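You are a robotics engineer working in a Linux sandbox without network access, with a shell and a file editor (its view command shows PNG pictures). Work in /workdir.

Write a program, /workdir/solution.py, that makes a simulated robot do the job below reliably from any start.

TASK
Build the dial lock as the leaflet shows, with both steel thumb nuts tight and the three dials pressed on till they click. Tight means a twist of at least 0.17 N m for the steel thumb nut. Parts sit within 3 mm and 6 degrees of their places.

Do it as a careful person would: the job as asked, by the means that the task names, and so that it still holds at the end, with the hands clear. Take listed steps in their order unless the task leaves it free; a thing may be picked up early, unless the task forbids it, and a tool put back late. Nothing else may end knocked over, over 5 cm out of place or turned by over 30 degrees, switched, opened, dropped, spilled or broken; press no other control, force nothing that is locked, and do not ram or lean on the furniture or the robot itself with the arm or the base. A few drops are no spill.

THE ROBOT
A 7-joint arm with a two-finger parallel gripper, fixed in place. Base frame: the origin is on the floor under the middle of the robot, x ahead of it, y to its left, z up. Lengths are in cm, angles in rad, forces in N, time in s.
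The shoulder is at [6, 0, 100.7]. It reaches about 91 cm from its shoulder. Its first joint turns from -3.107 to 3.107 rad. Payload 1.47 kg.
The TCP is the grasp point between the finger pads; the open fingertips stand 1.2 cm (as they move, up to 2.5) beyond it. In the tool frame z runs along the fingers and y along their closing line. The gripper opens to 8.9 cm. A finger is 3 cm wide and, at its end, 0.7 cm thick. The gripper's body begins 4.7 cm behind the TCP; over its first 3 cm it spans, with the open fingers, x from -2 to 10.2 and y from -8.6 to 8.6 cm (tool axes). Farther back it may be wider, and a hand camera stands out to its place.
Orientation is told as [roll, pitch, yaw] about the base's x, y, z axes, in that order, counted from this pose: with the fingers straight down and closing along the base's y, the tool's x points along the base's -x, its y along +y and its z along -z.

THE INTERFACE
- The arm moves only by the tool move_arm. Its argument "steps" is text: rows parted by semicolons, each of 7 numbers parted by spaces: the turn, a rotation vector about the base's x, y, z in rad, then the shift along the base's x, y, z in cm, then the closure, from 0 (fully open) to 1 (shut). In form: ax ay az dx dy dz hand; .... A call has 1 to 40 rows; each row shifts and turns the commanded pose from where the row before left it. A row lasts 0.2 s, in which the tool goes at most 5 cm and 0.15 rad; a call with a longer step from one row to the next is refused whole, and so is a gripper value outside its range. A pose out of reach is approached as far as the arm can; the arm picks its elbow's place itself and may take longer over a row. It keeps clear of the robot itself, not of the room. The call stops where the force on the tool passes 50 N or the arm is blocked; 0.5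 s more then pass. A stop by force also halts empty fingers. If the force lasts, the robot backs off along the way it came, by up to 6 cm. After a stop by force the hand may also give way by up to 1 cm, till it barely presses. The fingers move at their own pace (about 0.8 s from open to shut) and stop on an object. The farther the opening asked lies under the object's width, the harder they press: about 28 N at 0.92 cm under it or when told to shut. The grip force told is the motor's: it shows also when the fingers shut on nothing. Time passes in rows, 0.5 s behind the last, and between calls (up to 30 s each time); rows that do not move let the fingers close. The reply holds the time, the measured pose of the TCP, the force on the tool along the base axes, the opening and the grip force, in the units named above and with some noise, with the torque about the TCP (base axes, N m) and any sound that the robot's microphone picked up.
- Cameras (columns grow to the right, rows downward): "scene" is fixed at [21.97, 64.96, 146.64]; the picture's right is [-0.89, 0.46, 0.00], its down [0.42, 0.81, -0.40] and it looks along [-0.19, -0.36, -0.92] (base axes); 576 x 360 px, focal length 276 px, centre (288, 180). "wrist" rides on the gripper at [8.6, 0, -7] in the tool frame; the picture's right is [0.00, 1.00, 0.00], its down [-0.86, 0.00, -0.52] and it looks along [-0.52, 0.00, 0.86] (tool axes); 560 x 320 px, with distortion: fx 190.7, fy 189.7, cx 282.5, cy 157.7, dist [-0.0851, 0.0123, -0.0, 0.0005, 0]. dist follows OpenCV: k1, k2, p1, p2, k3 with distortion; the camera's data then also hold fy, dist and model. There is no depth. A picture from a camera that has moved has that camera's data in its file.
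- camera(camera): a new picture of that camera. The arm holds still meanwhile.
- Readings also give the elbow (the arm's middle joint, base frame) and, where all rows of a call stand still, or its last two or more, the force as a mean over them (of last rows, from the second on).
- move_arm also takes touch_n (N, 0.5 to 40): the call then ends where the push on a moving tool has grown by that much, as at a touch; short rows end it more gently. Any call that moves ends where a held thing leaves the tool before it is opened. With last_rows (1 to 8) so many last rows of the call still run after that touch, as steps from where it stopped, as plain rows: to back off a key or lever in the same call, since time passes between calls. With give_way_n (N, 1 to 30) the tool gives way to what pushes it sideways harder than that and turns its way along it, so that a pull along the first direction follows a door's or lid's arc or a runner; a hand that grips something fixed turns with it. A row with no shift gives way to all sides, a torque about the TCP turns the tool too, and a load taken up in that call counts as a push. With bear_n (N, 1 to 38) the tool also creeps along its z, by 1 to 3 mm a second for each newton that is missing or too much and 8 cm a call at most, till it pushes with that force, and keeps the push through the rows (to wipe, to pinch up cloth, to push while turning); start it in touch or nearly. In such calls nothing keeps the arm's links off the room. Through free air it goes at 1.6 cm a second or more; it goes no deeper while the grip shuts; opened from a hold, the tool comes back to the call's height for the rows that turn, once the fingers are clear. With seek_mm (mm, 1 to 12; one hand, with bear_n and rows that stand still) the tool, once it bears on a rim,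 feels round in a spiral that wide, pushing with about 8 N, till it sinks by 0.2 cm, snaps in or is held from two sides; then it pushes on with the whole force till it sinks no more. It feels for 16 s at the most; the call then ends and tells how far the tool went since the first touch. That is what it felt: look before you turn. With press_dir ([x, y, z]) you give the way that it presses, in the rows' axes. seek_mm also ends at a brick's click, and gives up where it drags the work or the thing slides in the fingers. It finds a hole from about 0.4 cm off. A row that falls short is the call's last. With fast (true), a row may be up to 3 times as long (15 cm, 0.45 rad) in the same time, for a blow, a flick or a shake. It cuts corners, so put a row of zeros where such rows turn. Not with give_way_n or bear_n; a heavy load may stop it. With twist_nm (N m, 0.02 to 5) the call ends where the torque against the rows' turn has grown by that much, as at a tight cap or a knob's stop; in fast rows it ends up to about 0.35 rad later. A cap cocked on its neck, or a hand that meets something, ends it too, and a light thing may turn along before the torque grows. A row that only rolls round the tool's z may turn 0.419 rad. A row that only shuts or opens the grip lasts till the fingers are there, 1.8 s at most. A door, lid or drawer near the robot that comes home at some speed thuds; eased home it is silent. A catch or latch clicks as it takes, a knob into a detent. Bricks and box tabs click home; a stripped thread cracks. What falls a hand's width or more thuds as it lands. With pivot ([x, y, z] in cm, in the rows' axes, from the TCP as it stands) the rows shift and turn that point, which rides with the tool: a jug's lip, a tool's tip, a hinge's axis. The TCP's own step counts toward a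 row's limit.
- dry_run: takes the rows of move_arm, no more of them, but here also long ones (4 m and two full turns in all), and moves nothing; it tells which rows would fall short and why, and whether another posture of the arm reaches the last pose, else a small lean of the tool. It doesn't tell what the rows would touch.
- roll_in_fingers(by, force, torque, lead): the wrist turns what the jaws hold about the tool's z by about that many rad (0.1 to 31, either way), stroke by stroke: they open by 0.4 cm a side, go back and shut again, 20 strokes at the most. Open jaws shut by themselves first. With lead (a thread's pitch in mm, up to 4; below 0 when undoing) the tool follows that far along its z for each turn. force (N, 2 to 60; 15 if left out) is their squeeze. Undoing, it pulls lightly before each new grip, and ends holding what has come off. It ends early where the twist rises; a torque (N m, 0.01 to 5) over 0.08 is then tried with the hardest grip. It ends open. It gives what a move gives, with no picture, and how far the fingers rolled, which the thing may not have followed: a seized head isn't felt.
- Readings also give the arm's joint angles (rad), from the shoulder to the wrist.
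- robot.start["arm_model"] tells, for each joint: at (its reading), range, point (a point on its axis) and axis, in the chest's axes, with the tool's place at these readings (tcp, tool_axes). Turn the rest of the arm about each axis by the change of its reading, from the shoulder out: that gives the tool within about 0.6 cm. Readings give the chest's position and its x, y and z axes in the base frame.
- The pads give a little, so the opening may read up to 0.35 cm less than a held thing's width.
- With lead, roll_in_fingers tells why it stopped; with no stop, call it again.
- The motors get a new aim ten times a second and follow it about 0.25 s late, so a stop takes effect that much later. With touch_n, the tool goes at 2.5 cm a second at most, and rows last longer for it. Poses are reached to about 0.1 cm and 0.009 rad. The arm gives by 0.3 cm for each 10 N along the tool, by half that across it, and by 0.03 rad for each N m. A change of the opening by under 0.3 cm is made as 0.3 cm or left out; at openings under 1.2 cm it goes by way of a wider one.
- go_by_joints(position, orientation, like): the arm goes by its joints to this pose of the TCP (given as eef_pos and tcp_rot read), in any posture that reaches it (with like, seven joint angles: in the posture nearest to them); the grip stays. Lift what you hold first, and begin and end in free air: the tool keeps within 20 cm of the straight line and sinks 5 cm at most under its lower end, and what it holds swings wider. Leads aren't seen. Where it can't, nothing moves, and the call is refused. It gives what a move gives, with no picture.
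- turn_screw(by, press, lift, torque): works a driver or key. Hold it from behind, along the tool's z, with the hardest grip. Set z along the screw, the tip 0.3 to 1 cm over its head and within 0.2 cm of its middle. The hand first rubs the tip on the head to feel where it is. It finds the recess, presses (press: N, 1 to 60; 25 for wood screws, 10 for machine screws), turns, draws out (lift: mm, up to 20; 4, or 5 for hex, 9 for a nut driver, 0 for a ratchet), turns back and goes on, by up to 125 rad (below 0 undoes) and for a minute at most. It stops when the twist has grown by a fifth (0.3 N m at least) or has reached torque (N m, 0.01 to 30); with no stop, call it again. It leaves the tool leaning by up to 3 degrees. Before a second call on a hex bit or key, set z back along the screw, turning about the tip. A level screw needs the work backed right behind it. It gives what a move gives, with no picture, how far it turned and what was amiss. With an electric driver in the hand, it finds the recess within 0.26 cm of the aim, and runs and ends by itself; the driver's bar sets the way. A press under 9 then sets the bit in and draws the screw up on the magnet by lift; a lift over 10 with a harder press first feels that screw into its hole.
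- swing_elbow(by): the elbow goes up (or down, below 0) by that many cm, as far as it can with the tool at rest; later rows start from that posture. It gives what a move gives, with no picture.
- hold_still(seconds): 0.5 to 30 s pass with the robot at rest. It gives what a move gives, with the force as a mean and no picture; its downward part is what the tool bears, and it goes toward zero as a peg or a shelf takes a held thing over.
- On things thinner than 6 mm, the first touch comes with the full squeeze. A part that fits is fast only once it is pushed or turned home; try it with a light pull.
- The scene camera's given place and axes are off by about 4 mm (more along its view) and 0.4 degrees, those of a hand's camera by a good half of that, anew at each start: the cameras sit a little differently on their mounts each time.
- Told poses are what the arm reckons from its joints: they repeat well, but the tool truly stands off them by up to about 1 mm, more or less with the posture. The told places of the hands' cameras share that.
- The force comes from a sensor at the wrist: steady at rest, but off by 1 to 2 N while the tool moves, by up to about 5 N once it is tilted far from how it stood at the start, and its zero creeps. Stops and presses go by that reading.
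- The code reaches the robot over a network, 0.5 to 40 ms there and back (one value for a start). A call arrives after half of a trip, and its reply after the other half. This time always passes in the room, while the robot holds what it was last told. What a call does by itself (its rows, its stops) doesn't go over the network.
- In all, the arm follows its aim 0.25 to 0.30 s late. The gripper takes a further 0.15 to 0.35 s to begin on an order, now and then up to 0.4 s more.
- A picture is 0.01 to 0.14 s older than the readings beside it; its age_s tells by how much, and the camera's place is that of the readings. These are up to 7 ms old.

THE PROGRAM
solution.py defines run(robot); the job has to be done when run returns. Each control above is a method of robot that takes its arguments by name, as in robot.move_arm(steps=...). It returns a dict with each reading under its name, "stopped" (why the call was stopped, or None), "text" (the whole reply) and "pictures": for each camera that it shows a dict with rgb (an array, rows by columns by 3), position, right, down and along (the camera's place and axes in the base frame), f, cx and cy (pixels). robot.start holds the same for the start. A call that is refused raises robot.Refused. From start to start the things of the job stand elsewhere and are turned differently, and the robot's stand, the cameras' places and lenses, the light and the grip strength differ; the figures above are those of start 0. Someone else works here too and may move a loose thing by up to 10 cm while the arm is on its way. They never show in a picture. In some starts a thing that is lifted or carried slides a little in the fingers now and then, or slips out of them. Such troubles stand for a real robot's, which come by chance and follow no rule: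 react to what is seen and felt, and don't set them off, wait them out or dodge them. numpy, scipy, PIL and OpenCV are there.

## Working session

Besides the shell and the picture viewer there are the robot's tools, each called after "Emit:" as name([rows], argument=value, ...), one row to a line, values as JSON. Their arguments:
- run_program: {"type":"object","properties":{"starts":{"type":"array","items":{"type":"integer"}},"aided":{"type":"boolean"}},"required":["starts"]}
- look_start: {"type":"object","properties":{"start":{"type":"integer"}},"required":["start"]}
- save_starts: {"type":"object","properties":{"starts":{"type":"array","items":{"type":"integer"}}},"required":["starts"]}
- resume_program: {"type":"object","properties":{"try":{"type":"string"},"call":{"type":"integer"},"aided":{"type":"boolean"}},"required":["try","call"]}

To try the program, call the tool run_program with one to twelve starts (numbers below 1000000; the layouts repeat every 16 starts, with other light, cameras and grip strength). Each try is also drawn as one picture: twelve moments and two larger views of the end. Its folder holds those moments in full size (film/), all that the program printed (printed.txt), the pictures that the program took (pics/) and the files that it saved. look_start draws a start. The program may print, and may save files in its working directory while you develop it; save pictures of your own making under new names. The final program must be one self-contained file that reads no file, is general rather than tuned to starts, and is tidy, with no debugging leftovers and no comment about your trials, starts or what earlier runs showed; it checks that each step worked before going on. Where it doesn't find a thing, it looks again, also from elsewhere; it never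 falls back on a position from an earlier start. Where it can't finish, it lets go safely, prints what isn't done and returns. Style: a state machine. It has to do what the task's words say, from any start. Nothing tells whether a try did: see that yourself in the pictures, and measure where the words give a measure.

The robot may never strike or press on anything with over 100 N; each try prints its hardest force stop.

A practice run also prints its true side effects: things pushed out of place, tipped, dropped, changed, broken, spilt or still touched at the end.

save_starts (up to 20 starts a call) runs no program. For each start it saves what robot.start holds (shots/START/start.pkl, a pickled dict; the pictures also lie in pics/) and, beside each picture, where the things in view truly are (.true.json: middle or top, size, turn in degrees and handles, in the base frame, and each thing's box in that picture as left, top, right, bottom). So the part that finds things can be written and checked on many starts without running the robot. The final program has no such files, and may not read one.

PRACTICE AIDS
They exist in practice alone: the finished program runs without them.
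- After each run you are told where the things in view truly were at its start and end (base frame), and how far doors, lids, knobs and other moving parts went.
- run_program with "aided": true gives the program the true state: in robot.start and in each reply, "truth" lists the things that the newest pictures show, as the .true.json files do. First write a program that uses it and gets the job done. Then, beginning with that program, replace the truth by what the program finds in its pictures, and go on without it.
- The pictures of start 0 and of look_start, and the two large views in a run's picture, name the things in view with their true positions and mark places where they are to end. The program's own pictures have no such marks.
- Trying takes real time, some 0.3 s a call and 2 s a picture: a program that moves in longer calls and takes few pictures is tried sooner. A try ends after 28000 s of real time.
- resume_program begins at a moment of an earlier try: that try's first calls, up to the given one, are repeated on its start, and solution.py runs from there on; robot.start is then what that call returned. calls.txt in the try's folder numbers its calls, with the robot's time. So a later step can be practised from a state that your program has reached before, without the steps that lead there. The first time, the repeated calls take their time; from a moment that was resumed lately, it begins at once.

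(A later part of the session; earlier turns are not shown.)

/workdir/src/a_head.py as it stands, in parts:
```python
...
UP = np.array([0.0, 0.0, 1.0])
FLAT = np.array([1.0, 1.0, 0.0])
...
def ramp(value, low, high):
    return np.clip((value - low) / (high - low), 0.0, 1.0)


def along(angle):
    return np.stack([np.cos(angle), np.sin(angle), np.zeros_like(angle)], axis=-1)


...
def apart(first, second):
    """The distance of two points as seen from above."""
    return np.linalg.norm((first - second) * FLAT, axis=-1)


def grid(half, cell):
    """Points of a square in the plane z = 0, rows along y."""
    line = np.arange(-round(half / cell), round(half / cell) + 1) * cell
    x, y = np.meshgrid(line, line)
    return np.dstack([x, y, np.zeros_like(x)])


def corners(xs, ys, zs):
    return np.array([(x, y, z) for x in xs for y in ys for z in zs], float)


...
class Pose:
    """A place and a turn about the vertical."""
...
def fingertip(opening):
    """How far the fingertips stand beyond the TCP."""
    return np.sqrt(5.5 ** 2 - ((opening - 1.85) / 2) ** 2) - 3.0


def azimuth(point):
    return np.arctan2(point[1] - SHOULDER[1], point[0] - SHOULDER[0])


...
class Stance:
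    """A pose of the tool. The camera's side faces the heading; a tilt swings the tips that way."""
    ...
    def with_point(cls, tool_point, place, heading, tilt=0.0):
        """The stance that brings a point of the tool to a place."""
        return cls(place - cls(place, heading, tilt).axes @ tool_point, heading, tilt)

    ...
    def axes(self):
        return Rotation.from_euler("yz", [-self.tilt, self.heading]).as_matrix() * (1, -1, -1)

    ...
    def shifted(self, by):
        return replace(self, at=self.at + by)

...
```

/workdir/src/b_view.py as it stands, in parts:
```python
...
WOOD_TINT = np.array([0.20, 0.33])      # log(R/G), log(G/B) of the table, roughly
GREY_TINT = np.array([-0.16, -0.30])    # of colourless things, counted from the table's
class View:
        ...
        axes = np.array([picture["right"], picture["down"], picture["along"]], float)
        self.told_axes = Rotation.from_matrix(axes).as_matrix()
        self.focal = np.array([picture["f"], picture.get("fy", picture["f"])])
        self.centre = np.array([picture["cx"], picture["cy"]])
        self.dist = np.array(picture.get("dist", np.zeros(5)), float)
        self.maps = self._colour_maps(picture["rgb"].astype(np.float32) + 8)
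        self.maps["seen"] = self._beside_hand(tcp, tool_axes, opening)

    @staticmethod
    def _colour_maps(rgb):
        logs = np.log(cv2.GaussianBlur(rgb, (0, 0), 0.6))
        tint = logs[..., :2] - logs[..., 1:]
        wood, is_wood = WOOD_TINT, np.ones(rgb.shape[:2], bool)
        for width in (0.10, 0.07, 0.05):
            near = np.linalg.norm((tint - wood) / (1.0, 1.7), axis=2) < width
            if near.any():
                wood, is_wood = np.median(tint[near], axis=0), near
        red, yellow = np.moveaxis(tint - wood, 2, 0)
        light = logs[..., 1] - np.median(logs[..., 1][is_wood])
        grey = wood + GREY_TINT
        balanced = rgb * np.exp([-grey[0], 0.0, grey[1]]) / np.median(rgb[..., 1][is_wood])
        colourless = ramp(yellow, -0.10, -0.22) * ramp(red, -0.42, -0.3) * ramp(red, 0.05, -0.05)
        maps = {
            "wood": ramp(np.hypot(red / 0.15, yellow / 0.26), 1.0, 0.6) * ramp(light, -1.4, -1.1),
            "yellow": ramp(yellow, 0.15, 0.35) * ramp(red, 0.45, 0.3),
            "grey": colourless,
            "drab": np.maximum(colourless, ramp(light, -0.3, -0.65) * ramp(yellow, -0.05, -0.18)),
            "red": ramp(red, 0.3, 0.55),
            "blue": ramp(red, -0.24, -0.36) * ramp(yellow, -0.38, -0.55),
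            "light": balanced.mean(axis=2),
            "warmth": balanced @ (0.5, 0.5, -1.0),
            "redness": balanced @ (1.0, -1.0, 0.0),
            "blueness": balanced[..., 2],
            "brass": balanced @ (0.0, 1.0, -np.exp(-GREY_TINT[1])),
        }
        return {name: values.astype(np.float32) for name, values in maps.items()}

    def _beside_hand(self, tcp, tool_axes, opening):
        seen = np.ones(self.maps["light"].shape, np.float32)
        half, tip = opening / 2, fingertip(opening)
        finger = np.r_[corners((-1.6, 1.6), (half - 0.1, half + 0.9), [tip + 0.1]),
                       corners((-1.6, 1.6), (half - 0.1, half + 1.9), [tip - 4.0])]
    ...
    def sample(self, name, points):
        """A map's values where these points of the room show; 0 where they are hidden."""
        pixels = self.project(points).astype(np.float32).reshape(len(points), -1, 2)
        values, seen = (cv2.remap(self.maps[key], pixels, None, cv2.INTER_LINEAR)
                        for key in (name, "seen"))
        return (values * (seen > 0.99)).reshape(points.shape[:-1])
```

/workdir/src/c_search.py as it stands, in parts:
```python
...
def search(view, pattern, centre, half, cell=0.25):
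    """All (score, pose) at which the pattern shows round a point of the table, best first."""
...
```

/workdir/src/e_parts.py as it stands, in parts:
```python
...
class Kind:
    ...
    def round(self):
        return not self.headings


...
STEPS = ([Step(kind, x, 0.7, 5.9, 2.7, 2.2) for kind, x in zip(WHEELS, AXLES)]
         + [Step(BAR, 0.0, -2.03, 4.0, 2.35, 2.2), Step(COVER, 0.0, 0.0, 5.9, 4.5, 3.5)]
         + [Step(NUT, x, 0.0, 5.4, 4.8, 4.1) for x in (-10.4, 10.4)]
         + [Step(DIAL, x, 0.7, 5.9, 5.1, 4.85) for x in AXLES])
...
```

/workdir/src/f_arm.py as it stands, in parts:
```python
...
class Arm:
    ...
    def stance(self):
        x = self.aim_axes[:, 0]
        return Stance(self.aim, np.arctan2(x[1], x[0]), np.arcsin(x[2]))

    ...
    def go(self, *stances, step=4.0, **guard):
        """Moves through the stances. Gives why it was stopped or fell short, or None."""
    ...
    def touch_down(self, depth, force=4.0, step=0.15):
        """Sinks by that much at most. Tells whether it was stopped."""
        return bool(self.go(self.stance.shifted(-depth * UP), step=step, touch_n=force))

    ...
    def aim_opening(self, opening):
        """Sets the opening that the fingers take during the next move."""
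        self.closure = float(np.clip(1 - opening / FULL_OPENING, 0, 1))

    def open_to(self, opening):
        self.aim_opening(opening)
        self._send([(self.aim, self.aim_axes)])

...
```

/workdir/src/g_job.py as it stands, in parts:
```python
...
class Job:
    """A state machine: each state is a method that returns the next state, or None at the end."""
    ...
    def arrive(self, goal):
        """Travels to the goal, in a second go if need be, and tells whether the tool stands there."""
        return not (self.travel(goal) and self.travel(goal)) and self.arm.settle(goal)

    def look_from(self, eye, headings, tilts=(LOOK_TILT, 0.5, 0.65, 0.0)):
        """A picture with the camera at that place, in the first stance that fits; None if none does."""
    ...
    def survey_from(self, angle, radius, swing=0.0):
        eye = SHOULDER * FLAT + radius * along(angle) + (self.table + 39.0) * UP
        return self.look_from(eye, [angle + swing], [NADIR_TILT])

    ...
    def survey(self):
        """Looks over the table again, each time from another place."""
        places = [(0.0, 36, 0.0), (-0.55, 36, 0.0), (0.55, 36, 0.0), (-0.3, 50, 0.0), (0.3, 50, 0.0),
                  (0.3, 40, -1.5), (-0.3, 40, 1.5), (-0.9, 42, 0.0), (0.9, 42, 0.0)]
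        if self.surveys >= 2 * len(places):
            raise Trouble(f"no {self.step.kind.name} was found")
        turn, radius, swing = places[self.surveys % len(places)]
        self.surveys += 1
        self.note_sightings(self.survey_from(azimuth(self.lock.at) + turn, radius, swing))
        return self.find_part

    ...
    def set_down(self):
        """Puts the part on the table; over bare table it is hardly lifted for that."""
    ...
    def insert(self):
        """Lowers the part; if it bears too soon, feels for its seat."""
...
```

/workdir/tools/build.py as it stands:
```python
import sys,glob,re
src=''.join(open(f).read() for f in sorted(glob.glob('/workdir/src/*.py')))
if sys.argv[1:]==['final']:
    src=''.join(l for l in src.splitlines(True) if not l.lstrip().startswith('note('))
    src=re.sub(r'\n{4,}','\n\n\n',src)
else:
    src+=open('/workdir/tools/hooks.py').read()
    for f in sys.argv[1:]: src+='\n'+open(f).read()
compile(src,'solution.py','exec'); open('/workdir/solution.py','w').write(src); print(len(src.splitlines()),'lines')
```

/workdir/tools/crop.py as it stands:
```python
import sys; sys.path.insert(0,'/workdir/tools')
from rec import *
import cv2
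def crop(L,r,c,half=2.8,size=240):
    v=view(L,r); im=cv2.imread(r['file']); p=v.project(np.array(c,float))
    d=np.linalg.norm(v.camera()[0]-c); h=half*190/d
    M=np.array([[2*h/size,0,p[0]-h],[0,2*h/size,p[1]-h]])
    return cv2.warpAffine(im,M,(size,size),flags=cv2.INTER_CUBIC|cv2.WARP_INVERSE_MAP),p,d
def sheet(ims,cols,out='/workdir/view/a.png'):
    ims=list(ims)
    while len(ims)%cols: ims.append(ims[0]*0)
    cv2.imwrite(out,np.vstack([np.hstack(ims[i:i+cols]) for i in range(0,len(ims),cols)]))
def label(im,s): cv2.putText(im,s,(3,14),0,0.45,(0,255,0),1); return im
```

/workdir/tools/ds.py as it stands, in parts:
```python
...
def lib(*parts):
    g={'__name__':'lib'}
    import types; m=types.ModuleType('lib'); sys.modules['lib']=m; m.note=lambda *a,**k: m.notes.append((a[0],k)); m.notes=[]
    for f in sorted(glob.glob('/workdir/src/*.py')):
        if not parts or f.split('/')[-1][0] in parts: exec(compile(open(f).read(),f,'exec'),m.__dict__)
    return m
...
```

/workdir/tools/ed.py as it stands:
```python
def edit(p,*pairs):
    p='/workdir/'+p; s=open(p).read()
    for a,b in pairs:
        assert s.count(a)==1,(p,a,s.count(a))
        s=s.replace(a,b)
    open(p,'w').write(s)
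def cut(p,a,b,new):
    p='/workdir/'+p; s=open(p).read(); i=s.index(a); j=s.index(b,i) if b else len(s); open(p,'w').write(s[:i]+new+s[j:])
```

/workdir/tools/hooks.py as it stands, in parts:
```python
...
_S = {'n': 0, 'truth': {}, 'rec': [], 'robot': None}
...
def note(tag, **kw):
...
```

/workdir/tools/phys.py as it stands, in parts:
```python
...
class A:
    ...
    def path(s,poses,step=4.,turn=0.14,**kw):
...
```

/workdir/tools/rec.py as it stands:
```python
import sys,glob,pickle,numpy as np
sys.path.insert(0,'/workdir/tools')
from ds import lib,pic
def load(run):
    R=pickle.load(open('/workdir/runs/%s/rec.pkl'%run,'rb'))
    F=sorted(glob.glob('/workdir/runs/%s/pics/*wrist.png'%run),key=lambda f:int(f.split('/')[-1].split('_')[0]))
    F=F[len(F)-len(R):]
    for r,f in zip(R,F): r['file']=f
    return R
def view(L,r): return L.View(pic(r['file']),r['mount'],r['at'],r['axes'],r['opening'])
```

```bash
cd /workdir && grep "sightings" runs/025_start6/log.txt runs/025_start13/log.txt | cut -c1-500; awk '/find_part locking bar/{f=1} f{print} /pick locking bar/{exit}' runs/025_start6/log.txt | cut -c1-170; awk '/find_part steel thumb nut 4/{f=1} f{print} /pick steel thumb nut 4/{exit}' runs/025_start13/log.txt | cut -c1-170; grep -B6 -A4 "seek_mm" runs/025_start8/log.txt runs/025_start11/log.txt | cut -c23-260
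```

```text
runs/025_start6/log.txt:  sightings [('drab', -15, -17, 1.0), ('drab', -11, 18, 0.78), ('drab', 19, -28, 0.49), ('drab', 17, -28, 0.49), ('drab', -33, -29, 0.51), ('drab', -21, -28, 0.49), ('drab', -18, -28, 0.49), ('drab', 38, -14, 0.41), ('drab', -15, 10, 0.33), ('red', -26, 0, 0.75), ('grey', 22, -9, 1.0), ('grey', 31, -14, 1.0), ('grey', 15, 6, 1.0), ('grey', -18, 1, 0.94), ('grey', 7, -6, 0.98), ('grey', -16, 9, 0.35), ('blue', -15, 7, 0.77), ('drab', 8, 20, 0.55), ('drab', -26, -29, 0.5), 
runs/025_start13/log.txt:  sightings [('drab', -17, -17, 1.0), ('drab', 21, -29, 0.61), ('drab', 27, -34, 0.35), ('drab', 10, 10, 0.75), ('drab', 39, -22, 0.29), ('red', -31, -8, 0.88), ('grey', 8, -10, 0.98), ('grey', -17, -6, 1.0), ('grey', 32, -13, 0.95), ('grey', -4, -7, 0.28), ('yellow', 19, -15, 0.88), ('blue', -3, -7, 0.92), ('drab', 1, 12, 0.58), ('drab', -2, 13, 0.57), ('drab', -35, -28, 0.49), ('drab', -16, -28, 0.49), ('drab', -19, -28, 0.49), ('drab', -13, -28, 0.49), ('drab', -24, -
== [134 t223] find_part locking bar 7
== [134 t223] survey locking bar 7
== [136 t226] find_part locking bar 7
== [136 t226] survey locking bar 7
== [138 t234] find_part locking bar 7
== [138 t234] survey locking bar 7
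== [141 t243] find_part locking bar 7
== [141 t243] survey locking bar 7
== [144 t252] find_part locking bar 7
== [144 t252] survey locking bar 7
== [146 t260] find_part locking bar 7
== [146 t260] survey locking bar 7
     #148 swing_elbow {'by': 15.0} [21.31, 40.25, 102.51] F [-0.6, -0.7, -1.3] w 8.88 | out of reach, approached as far as the arm can: row 1
     #150 swing_elbow {'by': 15.0} [18.28, 38.04, 102.47] F [-0.2, -1.4, -0.1] w 8.88 | out of reach, approached as far as the arm can: row 1
== [151 t272] find_part locking bar 7
== [151 t272] survey locking bar 7
     #154 swing_elbow {'by': 15.0} [34.12, 24.39, 102.47] F [0.1, 0.8, -2.8] w 8.88 | out of reach, approached as far as the arm can: row 1
     #156 swing_elbow {'by': 15.0} [41.59, 17.99, 102.55] F [0.7, 1.8, -2.0] w 8.88 | out of reach, approached as far as the arm can: row 1
== [157 t286] find_part locking bar 7
== [157 t286] survey locking bar 7
     #159 swing_elbow {'by': 15.0} [42.49, 11.22, 102.44] F [0.2, 1.1, -2.5] w 8.88 | out of reach, approached as far as the arm can: row 1
== [162 t298] find_part locking bar 7
   measure kind=locking bar pose=Pose([69.57 31.05 73.96],19.1) share=0.838  TRUE locking bar d=[-0.11  0.2   1.64] yaw 19.0 tilt 0
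   way shown=(0.751,0.014) 
== [166 t309] pick locking bar 7
== [193 t481] find_part steel thumb nut 4
== [195 t485] find_part steel thumb nut 4
     #197 swing_elbow {'by': 15.0} [27.52, 39.17, 83.82] F [-0.1, 0.0, 0.0] w 8.88 | out of reach, approached as far as the arm can: row 1
== [198 t489] find_part steel thumb nut 4
== [198 t489] survey steel thumb nut 4
== [200 t491] find_part steel thumb nut 4
== [202 t495] find_part steel thumb nut 4
== [202 t495] survey steel thumb nut 4
== [205 t500] find_part steel thumb nut 4
== [205 t500] survey steel thumb nut 4
== [208 t504] find_part steel thumb nut 4
== [208 t504] survey steel thumb nut 4
== [211 t508] find_part steel thumb nut 4
== [211 t508] survey steel thumb nut 4
== [213 t512] find_part steel thumb nut 4
   measure kind=steel thumb nut pose=Pose([51.67 32.29 74.04],0.0) share=1.000  TRUE steel thumb nut d=[0.03 0.01 0.66] yaw 34.0 tilt 0
== [215 t515] pick steel thumb nut 4
t-   hover moved=[0.021 0.016 0.   ] share=0.592 turn=0.000 
t-   held hold=Hold([0.03 0.   3.49] turn 102 tilt 0.00 w 1.56)  TRUE red code wheel d=[0.06 0.01 2.13] yaw -157.0 tilt 0
t-   over hold=Hold([0.03 0.   3.49] turn 102 tilt 0.00 w 1.56)  TRUE red code wheel d=[ 0.04 -0.01  2.12] yaw -45.0 tilt 0
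t-== [65 t110] insert red code wheel 10
t-     #66 move_arm {'touch_n': 4.0} [38.67, 47.17, 83.24] F [0.0, -0.3, -0.3] w 1.56 | stopped in row 14: touch (line)
t-   down left=3.110 
t:     #67 move_arm {'bear_n': 8.0, 'seek_mm': 3} [38.57, 47.09, 79.58] F [5.6, 1.3, 6.1] w 1.56 | the tool went since the first touch: [-0.11, -0.08, -0.05]
t-   sought left=-0.548 found=False 
t-   placed share=0.820 off=[-0.06  -0.047  0.   ]  TRUE red code wheel d=[-0.06 -0.06  3.56] yaw -48.0 tilt 0
t-== [71 t139] find_part white code wheel 9
t-   measure kind=white code wheel pose=Pose([41.3  31.47 73.94],0.0) share=0.960  TRUE white code wheel d=[ 0.   -0.07  1.36] yaw -32.0 tilt 0

xt-   hover moved=[0.062 0.006 0.   ] share=1.000 turn=0.000 
xt-   held hold=Hold([-0.04 -0.    2.75] turn 12 tilt 0.00 w 3.15)  TRUE number dial d=[-0.04  0.    1.9 ] yaw -160.0 tilt 0
xt-   over hold=Hold([-0.04 -0.    2.75] turn 90 tilt 0.00 w 3.15)  TRUE number dial d=[0.04 0.02 1.92] yaw -127.0 tilt 0
xt-== [246 t675] insert dial 3
xt-     #247 move_arm {'touch_n': 4.0} [45.76, 40.16, 82.59] F [-0.2, 0.0, 0.3] w 3.15 | stopped in row 15: touch (line)
xt-   down left=0.690 
xt:     #248 move_arm {'bear_n': 8.0, 'seek_mm': 3} [45.67, 40.08, 81.78] F [-0.1, 0.1, 0.9] w 3.15 | the tool went since the first touch: [-0.09, -0.1, 0.01] / stopped in row 3: it sank and bears again, or is held from two sides
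xt-   sought left=-0.120 found=True 
xt-== [249 t687] press dial 3
xt-     #252 move_arm {'touch_n': 4.0} [45.73, 40.13, 83.14] F [-0.5, -0.5, 1.0] w 0.0 | stopped in row 10: touch (line)
xt-     #261 move_arm {} [45.75, 40.14, 83.0] F [-1.9, -2.2, 24.4] w 0.0 | heard: snap

xt-   hover moved=[ 0.053 -0.006  0.   ] share=0.696 turn=0.000 
xt-   held hold=Hold([-0.45  0.    2.66] turn 42 tilt 0.00 w 3.12)  TRUE number dial d=[-0.51 -0.02  1.8 ] yaw -34.0 tilt 0
xt-   over hold=Hold([-0.45  0.    2.66] turn 90 tilt 0.00 w 3.12)  TRUE number dial d=[-0.51  0.03  1.85] yaw -31.0 tilt 4
xt-== [312 t776] insert dial 1
xt-     #313 move_arm {'touch_n': 4.0} [53.87, 32.7, 82.55] F [-0.9, -0.1, -0.3] w 3.12 | stopped in row 14: touch (line)
xt-   down left=0.749 
xt:     #314 move_arm {'bear_n': 8.0, 'seek_mm': 3} [53.91, 32.7, 81.62] F [-0.7, 2.8, 7.9] w 3.15 | the tool went since the first touch: [0.04, 0.0, -0.1]
xt-   sought left=-0.179 found=False 
xt-== [315 t798] press dial 1
xt-     #318 move_arm {'touch_n': 4.0} [53.49, 32.05, 83.15] F [-0.4, -0.1, 1.1] w 0.0 | stopped in row 7: touch (line)
xt-     #328 move_arm {} [53.44, 32.07, 83.0] F [-3.1, -1.9, 27.3] w 0.0 | heard: snap
```

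```bash
cd /workdir && cat > /tmp/a.py <<'E'
import sys; sys.path.insert(0,'/workdir/tools')
from crop import *
L=lib(); ims=[]
for run,name,c,P,half in (('025_start6','bar',(69.4,31.2,74.5),L.BRASS_ROD,11),('025_start13','nut',(51.7,32.3,74.7),L.GREY_DISC,4)):
    R=load(run); k=0; c=np.array(c)
    rs=[r for r in R if r['state'][0] in('find_case','survey')][-12:]
    for r in rs:
        v=view(L,r); h=L.search(v,P,c*L.FLAT+74*L.UP,2,cell=.3)
        im,p,d=crop(L,r,c,half,200); ims.append(label(im,'%d %s %.2f'%(r['n'],r['state'][0],h[0][0] if h else 0)))
    while len(ims)%6: ims.append(np.zeros((200,200,3),np.uint8))
sheet(ims,6)
E
python3 /tmp/a.py; grep sightings runs/025_start13/log.txt | grep -o "('grey'[^)]*)" | tr '\n' ' '; grep "measure kind" runs/025_start13/log.txt | cut -c1-100
```

```text
('grey', 8, -10, 0.98) ('grey', -17, -6, 1.0) ('grey', 32, -13, 0.95) ('grey', -4, -7, 0.28) ('grey', 26, -5, 0.61) ('grey', 32, -2, 0.7) ('grey', 24, 16, 0.29)    measure kind=red code wheel pose=Pose([11.18 63.5  74.04],0.0) share=0.960  TRUE red code wheel d
   measure kind=white code wheel pose=Pose([23.65 54.68 74.04],0.0) share=0.980  TRUE white code whe
   measure kind=blue code wheel pose=Pose([31.38 43.65 74.04],0.0) share=0.980  TRUE blue code wheel
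   measure kind=locking bar pose=Pose([41.46 22.92 74.04],101.9) share=0.912  TRUE locking bar d=[-0
   measure kind=cover pose=Pose([15.39 46.17 75.44],133.1) share=0.950  TRUE black lock cover d=[-0.
   measure kind=dial pose=Pose([37.56 34.14 74.04],0.0) share=0.891  TRUE number dial d=[ 0.04 -0.04
   measure kind=dial pose=Pose([52.04 14.47 74.04],0.0) share=0.848  TRUE number dial d=[0.06 0.03 0
   measure kind=dial pose=Pose([60.49 22.13 74.04],0.0) share=0.717  TRUE number dial d=[ 0.01 -0.03
   measure kind=steel thumb nut pose=Pose([53.52 25.2  74.04],0.0) share=1.000  TRUE steel thumb nut
   measure kind=steel thumb nut pose=Pose([51.67 32.29 74.04],0.0) share=1.000  TRUE steel thumb nut
   measure kind=dial pose=Pose([37.53 34.18 74.04],0.0) share=0.870  TRUE number dial d=[ 0.07 -0.08
   measure kind=dial pose=Pose([52.02 14.54 74.04],0.0) share=0.761  TRUE number dial d=[ 0.08 -0.04
   measure kind=dial pose=Pose([60.51 22.1  74.04],0.0) share=0.891  TRUE number dial d=[-0.01 -0.  
```

View /workdir/view/a.png

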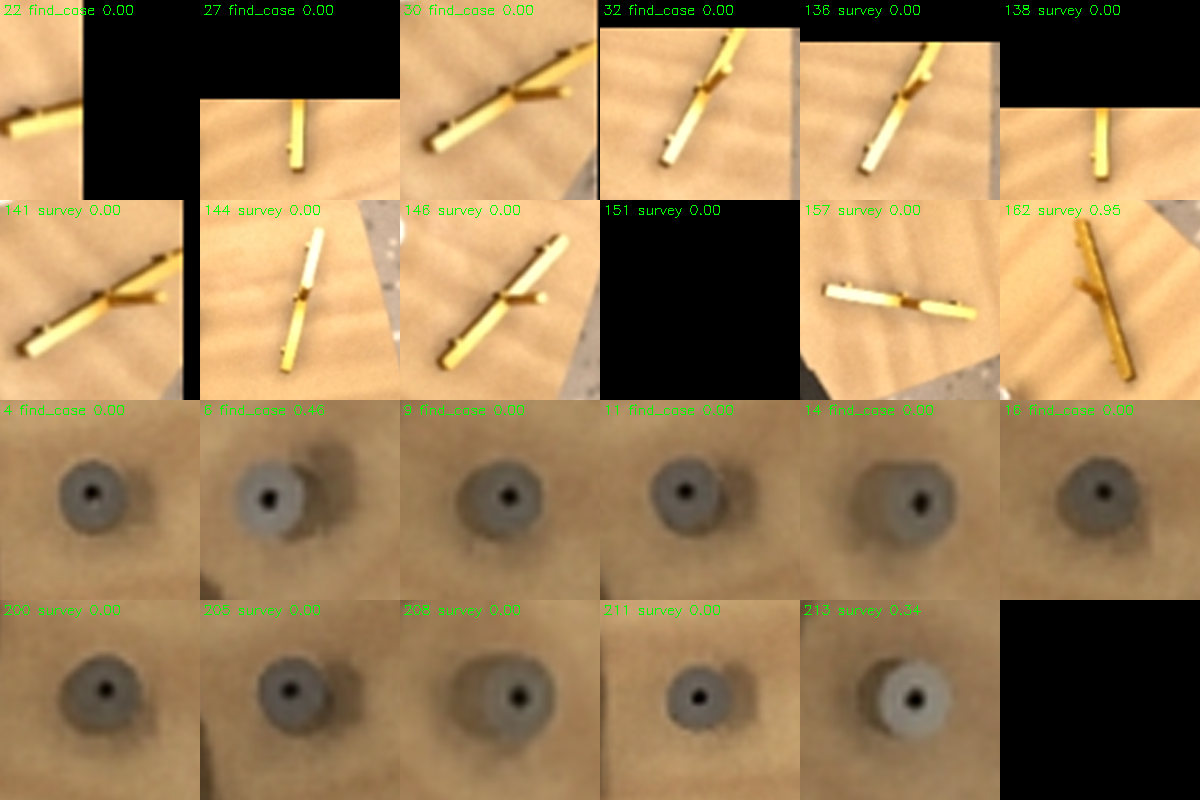

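```bash
cd /workdir && cat > /tmp/a.py <<'E'
import sys; sys.path.insert(0,'/workdir/tools')
from crop import *
L=lib(); np.set_printoptions(precision=2,suppress=True,linewidth=200)
for run,c,ns,line in (('025_start13',(51.7,32.3,75.4),(4,11,211,213),np.linspace(-3,3,13)[:,None]*np.array([1,0,0])),('025_start6',(69.4,31.2,74.9),(144,157),np.linspace(-7,7,13)[:,None]*L.along(np.radians(19.)))):
    R=load(run)
    for r in R:
        if r['n'] in ns:
            v=view(L,r); rgb=cv2.imread(r['file'])[...,::-1].astype(np.float32)
            for i,k in enumerate('RGB'): v.maps[k]=np.ascontiguousarray(rgb[...,i])
            P=(np.array(c)+line)[None]
            print(r['n'])
            for k in ('R','G','B','grey','wood','yellow'): print('  ',k,v.sample(k,P)[0].round(0 if len(k)==1 else 1))
E
python3 /tmp/a.py
```

```text
4
   R [176. 166. 154. 108.  99.  95.  64. 101. 125. 155. 170. 172. 177.]
   G [143. 132. 125.  89.  90.  86.  57.  92. 104. 119. 132. 134. 139.]
   B [99. 91. 86. 64. 79. 76. 48. 81. 81. 83. 90. 91. 94.]
   grey [0.  0.  0.  0.  0.2 0.2 0.1 0.2 0.  0.  0.  0.  0. ]
   wood [1.  1.  1.  1.  0.6 0.6 0.8 0.5 1.  1.  1.  1.  1. ]
   yellow [0. 0. 0. 0. 0. 0. 0. 0. 0. 0. 0. 0. 0.]
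11
   R [159. 151. 147. 100.  96.  89.  67.  95. 114. 144. 156. 161. 162.]
   G [127. 122. 117.  81.  88.  81.  60.  86.  94. 112. 123. 127. 128.]
   B [88. 84. 82. 59. 78. 72. 52. 75. 73. 79. 85. 88. 88.]
   grey [0.  0.  0.  0.  0.3 0.4 0.2 0.2 0.  0.  0.  0.  0. ]
   wood [1.  1.  1.  1.  0.5 0.5 0.6 0.6 1.  1.  1.  1.  1. ]
   yellow [0. 0. 0. 0. 0. 0. 0. 0. 0. 0. 0. 0. 0.]
211
   R [180. 176. 169. 153. 106. 103.  20. 101. 106. 131. 157. 171. 175.]
   G [146. 141. 136. 125.  95.  95.  13.  93.  91. 102. 123. 134. 136.]
   B [103. 101.  95.  93.  82.  87.  11.  84.  76.  72.  85.  92.  93.]
   grey [0.  0.  0.  0.  0.1 0.5 0.1 0.4 0.  0.  0.  0.  0. ]
   wood [1.  1.  1.  1.  0.9 0.2 0.  0.4 1.  1.  1.  1.  1. ]
   yellow [0. 0. 0. 0. 0. 0. 0. 0. 0. 0. 0. 0. 0.]
213
   R [146. 127. 108.  93. 134. 122.  30. 135. 145. 142. 148. 149. 152.]
   G [117. 103.  87.  77. 125. 114.  27. 128. 130. 114. 116. 119. 122.]
   B [ 83.  72.  61.  54. 113. 105.  18. 116. 112.  84.  82.  85.  86.]
   grey [0.  0.  0.  0.  0.8 0.9 0.2 0.9 0.4 0.  0.  0.  0. ]
   wood [1.  1.  1.  1.  0.  0.  0.1 0.  0.5 1.  1.  1.  1. ]
   yellow [0. 0. 0. 0. 0. 0. 0. 0. 0. 0. 0. 0. 0.]
144
   R [255. 255. 255. 255. 255. 255. 141. 228. 255. 255. 255. 255. 255.]
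   G [232. 252. 254. 255. 254. 239.  87. 188. 254. 255. 255. 255. 255.]
   B [112. 130. 155. 178. 171. 110.  10. 107. 233. 236. 238. 233. 229.]
   grey [0. 0. 0. 0. 0. 0. 0. 0. 1. 1. 1. 1. 1.]
   wood [0.  0.  0.  0.  0.  0.  0.  0.4 0.  0.  0.  0.  0. ]
   yellow [0.8 0.5 0.  0.  0.  1.  1.  0.3 0.  0.  0.  0.  0. ]
157
   R [255. 255. 255. 255. 255. 255. 151. 151. 255. 255. 255. 255. 255.]
   G [255. 255. 255. 255. 255. 243.  94.  92. 253. 255. 253. 253. 246.]
   B [215. 225. 225. 228. 213. 133.  11.  22. 180. 175. 164. 150. 139.]
   grey [0.9 1.  1.  1.  0.9 0.  0.  0.  0.  0.  0.  0.  0. ]
   wood [0. 0. 0. 0. 0. 0. 0. 0. 0. 0. 0. 0. 0.]
   yellow [0.  0.  0.  0.  0.  0.2 1.  1.  0.  0.  0.  0.  0. ]
```

```bash
cd /workdir && cat > /tmp/a.py <<'E'
import sys; sys.path.insert(0,'/workdir/tools')
from crop import *
L=lib(); np.set_printoptions(precision=3,suppress=True,linewidth=200)
ims=[]
for run,ns in (('025_start13',(4,211)),('025_start6',(144,))):
    R=load(run)
    for r in R:
        if r['n'] in ns:
            im=cv2.imread(r['file']); rgb=im[...,::-1].astype(np.float32)+8
            logs=np.log(cv2.GaussianBlur(rgb,(0,0),.6)); tint=logs[...,:2]-logs[...,1:]
            wood=L.WOOD_TINT
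            for width in (0.10, 0.07, 0.05):
                near=np.linalg.norm((tint-wood)/(1,1.7),axis=2)<width; wood=np.median(tint[near],axis=0)
            print(r['n'],wood)
            v=view(L,r)
            ims+= [im, cv2.applyColorMap(np.clip(tint[...,1]/.5*255,0,255).astype(np.uint8),cv2.COLORMAP_TURBO), cv2.cvtColor((v.maps['wood']*200+near*55).astype(np.uint8),cv2.COLOR_GRAY2BGR)]
sheet(ims,3)
E
python3 /tmp/a.py
```

```text
4 [0.181 0.247]
211 [0.177 0.239]
144 [0.231 0.371]
```

View /workdir/view/a.png

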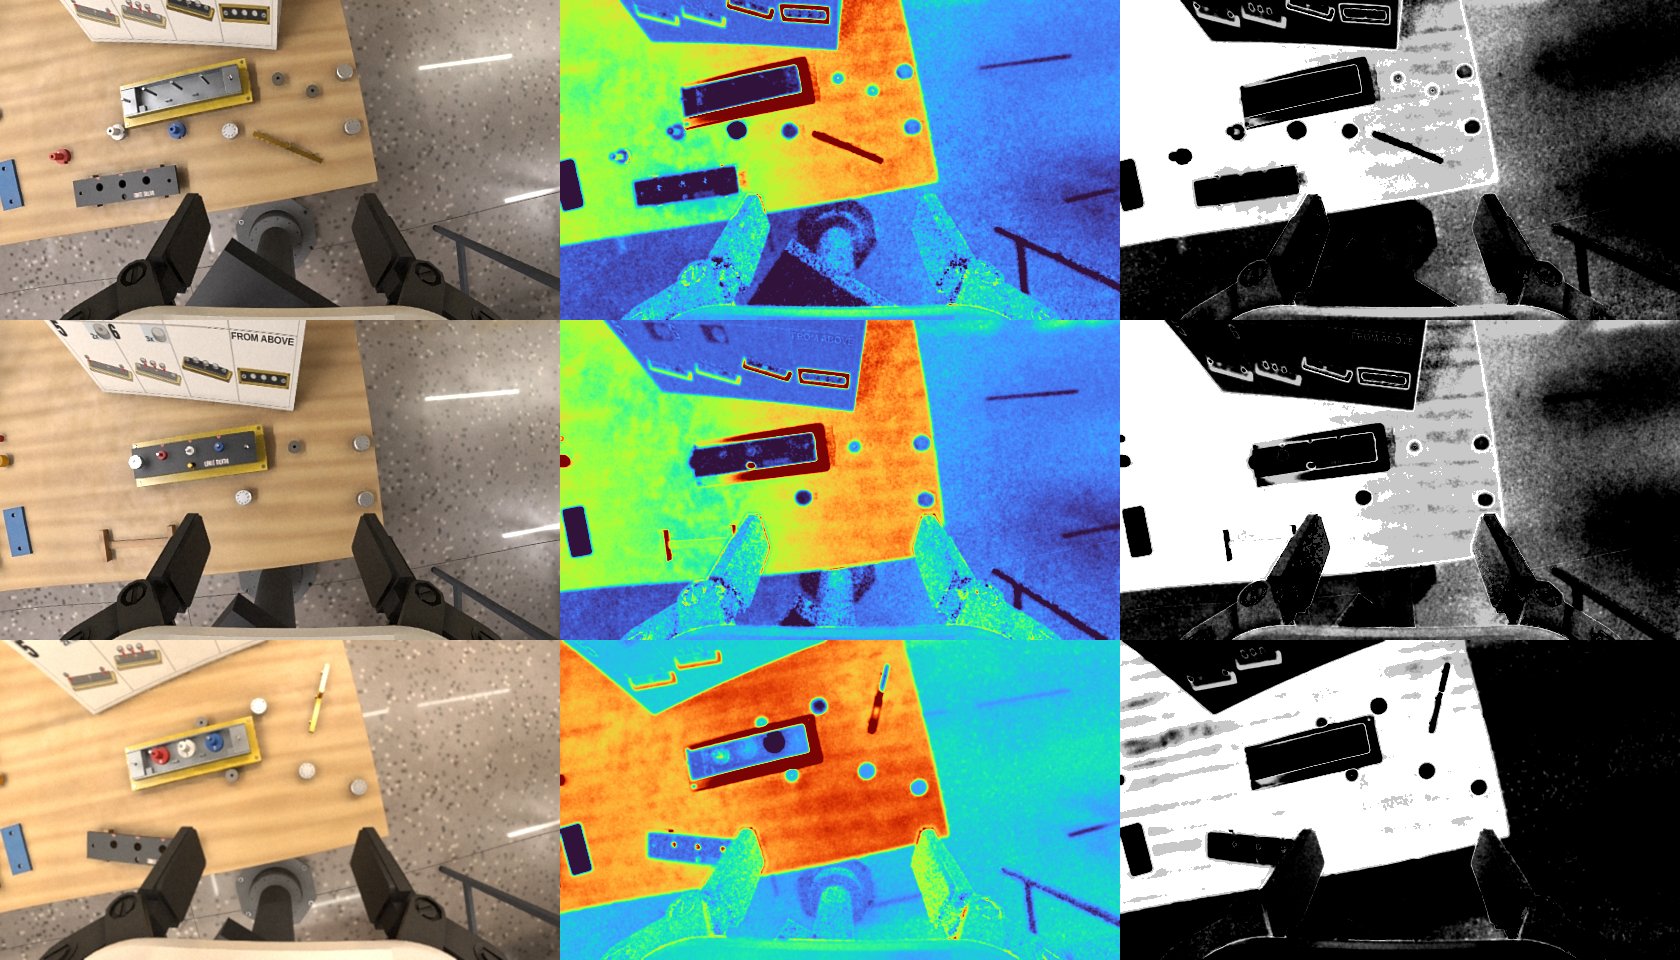

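```bash
cd /workdir && cat > tools/t_far.py <<'E'
import sys; sys.path.insert(0,'/workdir/tools')
from rec import *
import glob
L=lib()
PAT={'red code wheel':L.RED_DISC,'white code wheel':L.GREY_DISC,'blue code wheel':L.BLUE_DISC,'steel thumb nut':L.GREY_DISC,'number dial':L.GREY_DISC,'locking bar':L.BRASS_ROD,'black lock cover':L.DRAB_PLATE}
res={}; bare=[]
for d in sorted(sum((glob.glob('/workdir/runs/%s*'%a) for a in sys.argv[1:]),[])):
    R=load(d.split('/')[-1]); best={}
    for r in [r for r in R if r['state'][0]=='find_case'][-3:]:
        v=view(L,r)
        for t in r['truth']:
            if t['name'] in PAT:
                c=np.array(t['centre'])*L.FLAT+74*L.UP
                h=L.search(v,PAT[t['name']],c,1.8,cell=.3); k=(t['name'],*np.round(c[:2]))
                best[k]=max(best.get(k,0),h[0][0] if h else 0)
    for k,s in best.items(): res.setdefault(k[0],[]).append((round(float(s),2),d.split('start')[-1]))
for k,v in res.items(): print(k,'median %.2f'%np.median([s for s,_ in v]),' '.join('%.2f(%s)'%x for x in sorted(v)[:7]))
E
python3 tools/t_far.py 019 020 025_start6 025_start13
cat > /tmp/e.py <<'E'
import sys; sys.path.insert(0,'/workdir/tools')
from ed import *
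cut('src/b_view.py','    @staticmethod\n    def _colour_maps','        colourless =','''    @staticmethod
    def _table_tint(tint):
        """The table's tint at each pixel, as it drifts with the light, and the pixels that have it."""
        wood = WOOD_TINT
        for width in (0.10, 0.07, 0.05):
            near = np.linalg.norm((tint - wood) / (1.0, 1.7), axis=2) < width
            wood = np.median(tint[near], axis=0) if near.any() else wood
        x, y = np.meshgrid(np.linspace(-1, 1, tint.shape[1]), np.linspace(-1, 1, tint.shape[0]))
        basis, drift = np.dstack([np.ones_like(x), x, y]), np.zeros((3, 2))
        for _ in range(6):
            off = tint[::4, ::4] - wood
            used = np.linalg.norm((off - basis[::4, ::4] @ drift - (0.0, 0.02)) / (1.0, 1.7), axis=2) < 0.05
            rows = basis[::4, ::4][used]
            drift = np.linalg.solve(rows.T @ rows + 20 * np.eye(3), rows.T @ off[used])
        return wood + basis @ drift, near if near.any() else ~near

    def _colour_maps(self, rgb):
        logs = np.log(cv2.GaussianBlur(rgb, (0, 0), 0.6))
        tint = logs[..., :2] - logs[..., 1:]
        wood, is_wood = self._table_tint(tint)
        red, yellow = np.moveaxis(tint - wood, 2, 0)
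        light = logs[..., 1] - np.median(logs[..., 1][is_wood])
        grey = np.median(wood[is_wood], axis=0) + GREY_TINT
        balanced = rgb * np.exp([-grey[0], 0.0, grey[1]]) / np.median(rgb[..., 1][is_wood])
        glare = ramp(rgb[..., 1], 245, 258)
''')
edit('src/b_view.py',('"yellow": ramp(yellow, 0.15, 0.35) * ramp(red, 0.45, 0.3),','"yellow": np.maximum(ramp(yellow, 0.15, 0.35) * ramp(red, 0.45, 0.3), glare),'),
('"brass": balanced @ (0.0, 1.0, -np.exp(-GREY_TINT[1])),','"brass": np.where(glare > 0.5, 0.5, balanced @ (0.0, 1.0, -np.exp(-GREY_TINT[1]))),'))
E
python3 /tmp/e.py; python3 tools/t_far.py 019 020 025_start6 025_start13
```

```text
red code wheel median 0.84 0.73(4) 0.77(6) 0.78(5) 0.81(3) 0.82(1) 0.82(12) 0.84(11)
white code wheel median 0.99 0.71(4) 0.93(0) 0.93(1) 0.94(6) 0.98(10) 0.98(6) 0.99(2)
blue code wheel median 0.81 0.75(5) 0.76(1) 0.77(0) 0.77(8) 0.78(6) 0.78(7) 0.80(11)
locking bar median 0.91 0.00(6) 0.00(6) 0.00(7) 0.82(12) 0.85(3) 0.87(10) 0.88(13)
black lock cover median 1.00 0.85(3) 1.00(0) 1.00(1) 1.00(10) 1.00(11) 1.00(12) 1.00(13)
number dial median 0.99 0.00(6) 0.00(7) 0.31(5) 0.39(4) 0.57(5) 0.66(13) 0.70(13)
steel thumb nut median 0.85 0.00(13) 0.00(13) 0.00(6) 0.50(7) 0.57(3) 0.60(13) 0.61(13)
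red code wheel median 0.84 0.73(4) 0.77(5) 0.77(6) 0.81(3) 0.82(1) 0.82(12) 0.84(11)
white code wheel median 0.99 0.71(4) 0.90(0) 0.91(1) 0.97(6) 0.98(10) 0.99(13) 0.99(2)
blue code wheel median 0.81 0.76(1) 0.76(5) 0.77(0) 0.78(7) 0.79(6) 0.79(8) 0.80(6)
locking bar median 0.90 0.00(6) 0.00(7) 0.35(6) 0.83(12) 0.83(13) 0.84(13) 0.84(3)
black lock cover median 1.00 0.84(3) 1.00(0) 1.00(1) 1.00(10) 1.00(11) 1.00(12) 1.00(13)
number dial median 0.99 0.00(6) 0.00(7) 0.35(5) 0.41(4) 0.61(5) 0.74(6) 0.88(11)
steel thumb nut median 0.85 0.00(6) 0.48(13) 0.50(13) 0.59(7) 0.61(3) 0.71(13) 0.72(0)
```

```bash
cd /workdir
cat > /tmp/e.py <<'E'
import sys; sys.path.insert(0,'/workdir/tools')
from ed import *
edit('src/g_job.py',('''[(0.0, 36, 0.0), (-0.55, 36, 0.0), (0.55, 36, 0.0), (-0.3, 50, 0.0), (0.3, 50, 0.0),''','''[(-0.3, 50, 0.0), (0.3, 50, 0.0), (0.0, 36, 0.0), (-0.55, 36, 0.0), (0.55, 36, 0.0),'''))
E
python3 /tmp/e.py
cat > tools/exp.py <<'E'
TIPPING=(-0.3,1.1)
def pad_point(grip,heights):
    ups=np.array([Stance(UP,0.0,tilt).axes[2] for tilt in TIPPING])
    low=(corners((1.5,-1.5),[0.0],[fingertip(grip)])*ups).sum(axis=1)
    x,z=np.linalg.solve(ups[:,::2],low+heights-0.1)
    return np.array([x,0.0,z])
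def stroke(j,grip,at,heading,heights,first):
    arm=j.arm; point=pad_point(grip,np.array(heights))
    arc=[Stance.with_point(point,at*FLAT+(j.table+3.6)*UP,heading,t) for t in np.linspace(*TIPPING,6)]
    arm.aim_opening(grip+1.4)
    if first: print('arrive',j.arrive(arc[0]))
    else: print('back',arm.go(arm.stance.shifted(1.0*UP),*arc[::-1]))
    t=arm.touch_down(3.6-heights[0]+0.4); h=(arm.at+arm.axes@point)[2]-j.table
    arm.go(arm.stance.shifted(0.15*UP)); arm.open_to(0.0); w=arm.opening
    r=arm.go(*arc,step=1.0); w2=arm.opening; q=np.round(arm.reply['joint angles'],2)
    t2=arm.touch_down(3.6-0.3,force=3.0,step=0.12); h2=(arm.at+arm.axes@point)[2]-j.table
    arm.open_to(grip+1.4)
    print('stroke',heights,point.round(2),t,'h %.2f w %.2f'%(h,w),r,'w %.2f'%w2,t2,'h %.2f'%h2,q)
def true(j,name,near):
    T=[t for t in _S['last'] if name in t['name']]
    return min(T,key=lambda t: apart(np.array(t['centre']),near)) if T else None
def show(j,name,at):
    j.look_from(at*FLAT+(j.table+19)*UP,[azimuth(at)]); t=true(j,name,at); print('  ',_S['n'],t['centre'],t['yaw'],t['tilt'])
    j.survey_from(azimuth(at)+0.2,44); return np.array(t['centre'])
def fetch(j,step,spot,yaw=None):
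    j.steps=[step]; j.surveys=j.attempts=0; s=j.find_part
    while s.__name__ not in ('bring','bring_nearer'): note('state',name=s.__name__,job=j); s=s()
    j.hold.origin=Pose(spot*FLAT+j.table*UP,azimuth(spot)-j.hold.turn if yaw is None else yaw); j.set_down(); j.sightings.pop()
def _run(robot):
    j=Job(robot); s=j.unfold
    while s.__name__!='begin_step': note('state',name=s.__name__,job=j); s=s()
    spot=np.array([50.,35,74]); fetch(j,STEPS[5],spot); c=spot
    for k,hs in enumerate([(0.95,1.26),(1.2,0.65),(0.45,1.26),(1.2,1.04)]):
        stroke(j,2.4,c,azimuth(spot),hs,True); c=show(j,'steel thumb',c)
    spot=np.array([58.,-20,74]); c=np.array([52.3,-21.5,74])
    for k,hs in enumerate([(0.85,1.7),(1.6,1.1)]):
        stroke(j,3.15,c,azimuth(c)+1.2-2.4,hs,True); c=show(j,'dial',c)
E
python3 tools/build.py tools/exp.py
```

```text
1231 lines
```

Emit:
run_program(starts=[14], aided=true)

```text
start 14: the program ran to its end; ended at 275 s after 147 calls; force stops 0; side effects: none; picture: runs/026_start14/film.png
truly, at the start (base frame, cm): red code wheel middle [43.2, -1.2, 75.3], turned 64.0 degrees; white code wheel middle [57.1, 21.1, 75.3], turned 74.0 degrees; blue code wheel middle [57.3, -0.2, 75.3], turned 11.0 degrees; locking bar middle [32.2, -22.7, 75.6], turned 32.0 degrees; black lock cover middle [40.9, 20.3, 75.7], turned -90.0 degrees; number dial middle [44.8, -21.6, 74.8], turned -49.0 degrees; number dial middle [32.9, 6.4, 74.8], turned -46.0 degrees; number dial middle [52.3, -21.5, 74.8], turned -150.0 degrees; steel thumb nut middle [41.4, -7.4, 74.7], turned 38.0 degrees; steel thumb nut middle [57.4, -7.8, 74.7], turned 170.0 degrees; leaflet middle [77.0, -4.5, 87.3], turned -74.0 degrees
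truly, at the end (base frame, cm): red code wheel middle [43.2, -1.2, 75.3], turned 64.0 degrees; white code wheel middle [57.1, 21.1, 75.3], turned 74.0 degrees; blue code wheel middle [57.3, -0.2, 75.3], turned 11.0 degrees; locking bar middle [32.2, -22.7, 75.6], turned 32.0 degrees; black lock cover middle [40.9, 20.3, 75.7], turned -90.0 degrees; number dial middle [44.8, -21.6, 74.8], turned -49.0 degrees; number dial middle [32.9, 6.4, 74.8], turned -46.0 degrees; number dial middle [50.7, -18.0, 75.6], turned -167.0 degrees; steel thumb nut middle [41.4, -7.4, 74.7], turned 38.0 degrees; steel thumb nut middle [50.6, 36.2, 75.2], turned -51.0 degrees; leaflet middle [77.0, -4.5, 87.3], turned -74.0 degrees; cover rest middle [40.9, 20.3, 74.7], turned -90.0 degrees
arrive True
stroke (0.95, 1.26) [-0.36  0.    2.18] True h 0.79 w 2.39 None w 2.39 True h 1.85 [ 0.66  0.77  0.01  2.46 -0.   -1.19 -0.01]
   66 [49.8, 35.3, 75.2] -51.0 90
arrive True
stroke (1.2, 0.65) [-1.07  0.    2.14] True h 1.03 w 2.47 None w 2.47 True h 1.20 [ 0.66  0.75  0.03  2.46  0.02 -1.16 -0.02]
   80 [49.7, 35.3, 74.7] 21.0 180
arrive True
stroke (0.45, 1.26) [-0.13  0.    2.63] True h 0.28 w 2.47 None w 2.47 True h 1.84 [ 0.67  0.76  0.02  2.48  0.01 -1.2  -0.01]
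   93 [50.6, 36.3, 74.7] 24.0 180
arrive True
stroke (1.2, 1.04) [-0.69  0.    2.02] True h 1.05 w 2.47 None w 2.47 True h 1.62 [ 0.63  0.77  0.07  2.41  0.04 -1.14 -0.06]
   106 [50.6, 36.2, 75.2] -51.0 90
arrive True
stroke (0.85, 1.7) [0.11 0.   2.11] True h 0.64 w 3.19 None w 3.19 True h 3.66 [ 0.16  0.59 -0.19  2.07 -1.21  1.08  2.58]
   127 [52.0, -17.5, 74.8] 174.0 180
arrive True
stroke (1.6, 1.1) [-0.81  0.    1.61] True h 1.38 w 3.15 None w 3.15 True h 4.17 [ 0.22  0.52 -0.21  2.14 -1.22  1.05  2.56]
   145 [50.7, -18.0, 75.6] -167.0 86
```

```bash
cd /workdir && cat > /tmp/a.py <<'E'
import sys; sys.path.insert(0,'/workdir/tools')
from crop import *
L=lib(); ims=[]
R=load('026_start14')
for r in R:
    for t in r['truth'] or []:
        if ('steel' in t['name'] or 'dial' in t['name']) and 15<t['tilt']<170:
            im,p,d=crop(L,r,t['centre'])
            if 20<p[0]<540 and 20<p[1]<200:
                ims.append(label(im,'%d t%d d%.0f'%(r['n'],t['tilt'],d)))
                v=view(L,r); g=L.grid(2.8,2.8/120)[::-1][:240,:240]+t['centre']
                ims.append((np.dstack([v.sample('grey',g),v.sample('wood',g)*.5,np.clip(v.sample('warmth',g)*2,0,1)])*255).astype(np.uint8))
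sheet(ims,6)
E
python3 /tmp/a.py; ls runs/026_start14/film; grep "#" runs/026_start14/log.txt | tail -12 | cut -c1-200
```

```text
00_0s.png
01_20s.png
02_42s.png
03_61s.png
04_78s.png
05_97s.png
06_112s.png
07_135s.png
08_164s.png
09_197s.png
10_234s.png
11_275s.png
     #77 move_arm {'touch_n': 3.0} [48.71, 34.45, 77.14] F [-0.9, -1.1, 3.9] w 2.47 | stopped in row 22: touch (line)
     #86 move_arm {'touch_n': 4.0} [50.38, 35.85, 76.77] F [-0.1, 0.0, 0.8] w 3.76 | stopped in row 24: touch (line)
     #90 move_arm {'touch_n': 3.0} [47.98, 33.93, 77.18] F [1.3, -0.4, 1.4] w 2.47 | stopped in row 17: touch (line)
     #99 move_arm {'touch_n': 4.0} [51.62, 37.11, 76.8] F [-0.3, 0.3, 0.7] w 3.76 | stopped in row 19: touch (line)
     #103 move_arm {'touch_n': 3.0} [49.41, 35.36, 77.17] F [-0.3, -0.3, 1.7] w 2.47 | stopped in row 18: touch (line)
     #118 move_arm {'touch_n': 4.0} [52.24, -22.0, 76.7] F [0.4, 0.3, 0.5] w 4.48 | stopped in row 21: touch (line)
     #122 swing_elbow {'by': 15.0} [52.5, -19.47, 78.56] F [-0.2, 0.9, 5.2] w 3.19 | out of reach, approached as far as the arm can: row 1
     #123 move_arm {'touch_n': 3.0} [52.47, -19.46, 78.56] F [0.8, 0.2, 2.3] w 3.19 | stopped in row 3: touch (line)
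     #135 move_arm {'touch_n': 4.0} [52.03, -18.75, 76.7] F [-0.1, 0.6, 0.4] w 4.52 | stopped in row 16: touch (line)
     #139 swing_elbow {'by': 15.0} [52.17, -16.9, 79.66] F [-0.4, -5.9, 12.7] w 3.15 | out of reach, approached as far as the arm can: row 1
     #140 move_arm {'touch_n': 3.0} [52.19, -16.9, 79.68] F [-1.7, -1.5, 3.2] w 3.15 | stopped in row 1: touch (line)
     #144 swing_elbow {'by': 15.0} [46.17, -15.34, 83.81] F [0.0, 0.6, -0.2] w 8.89 | out of reach, approached as far as the arm can: row 1
```

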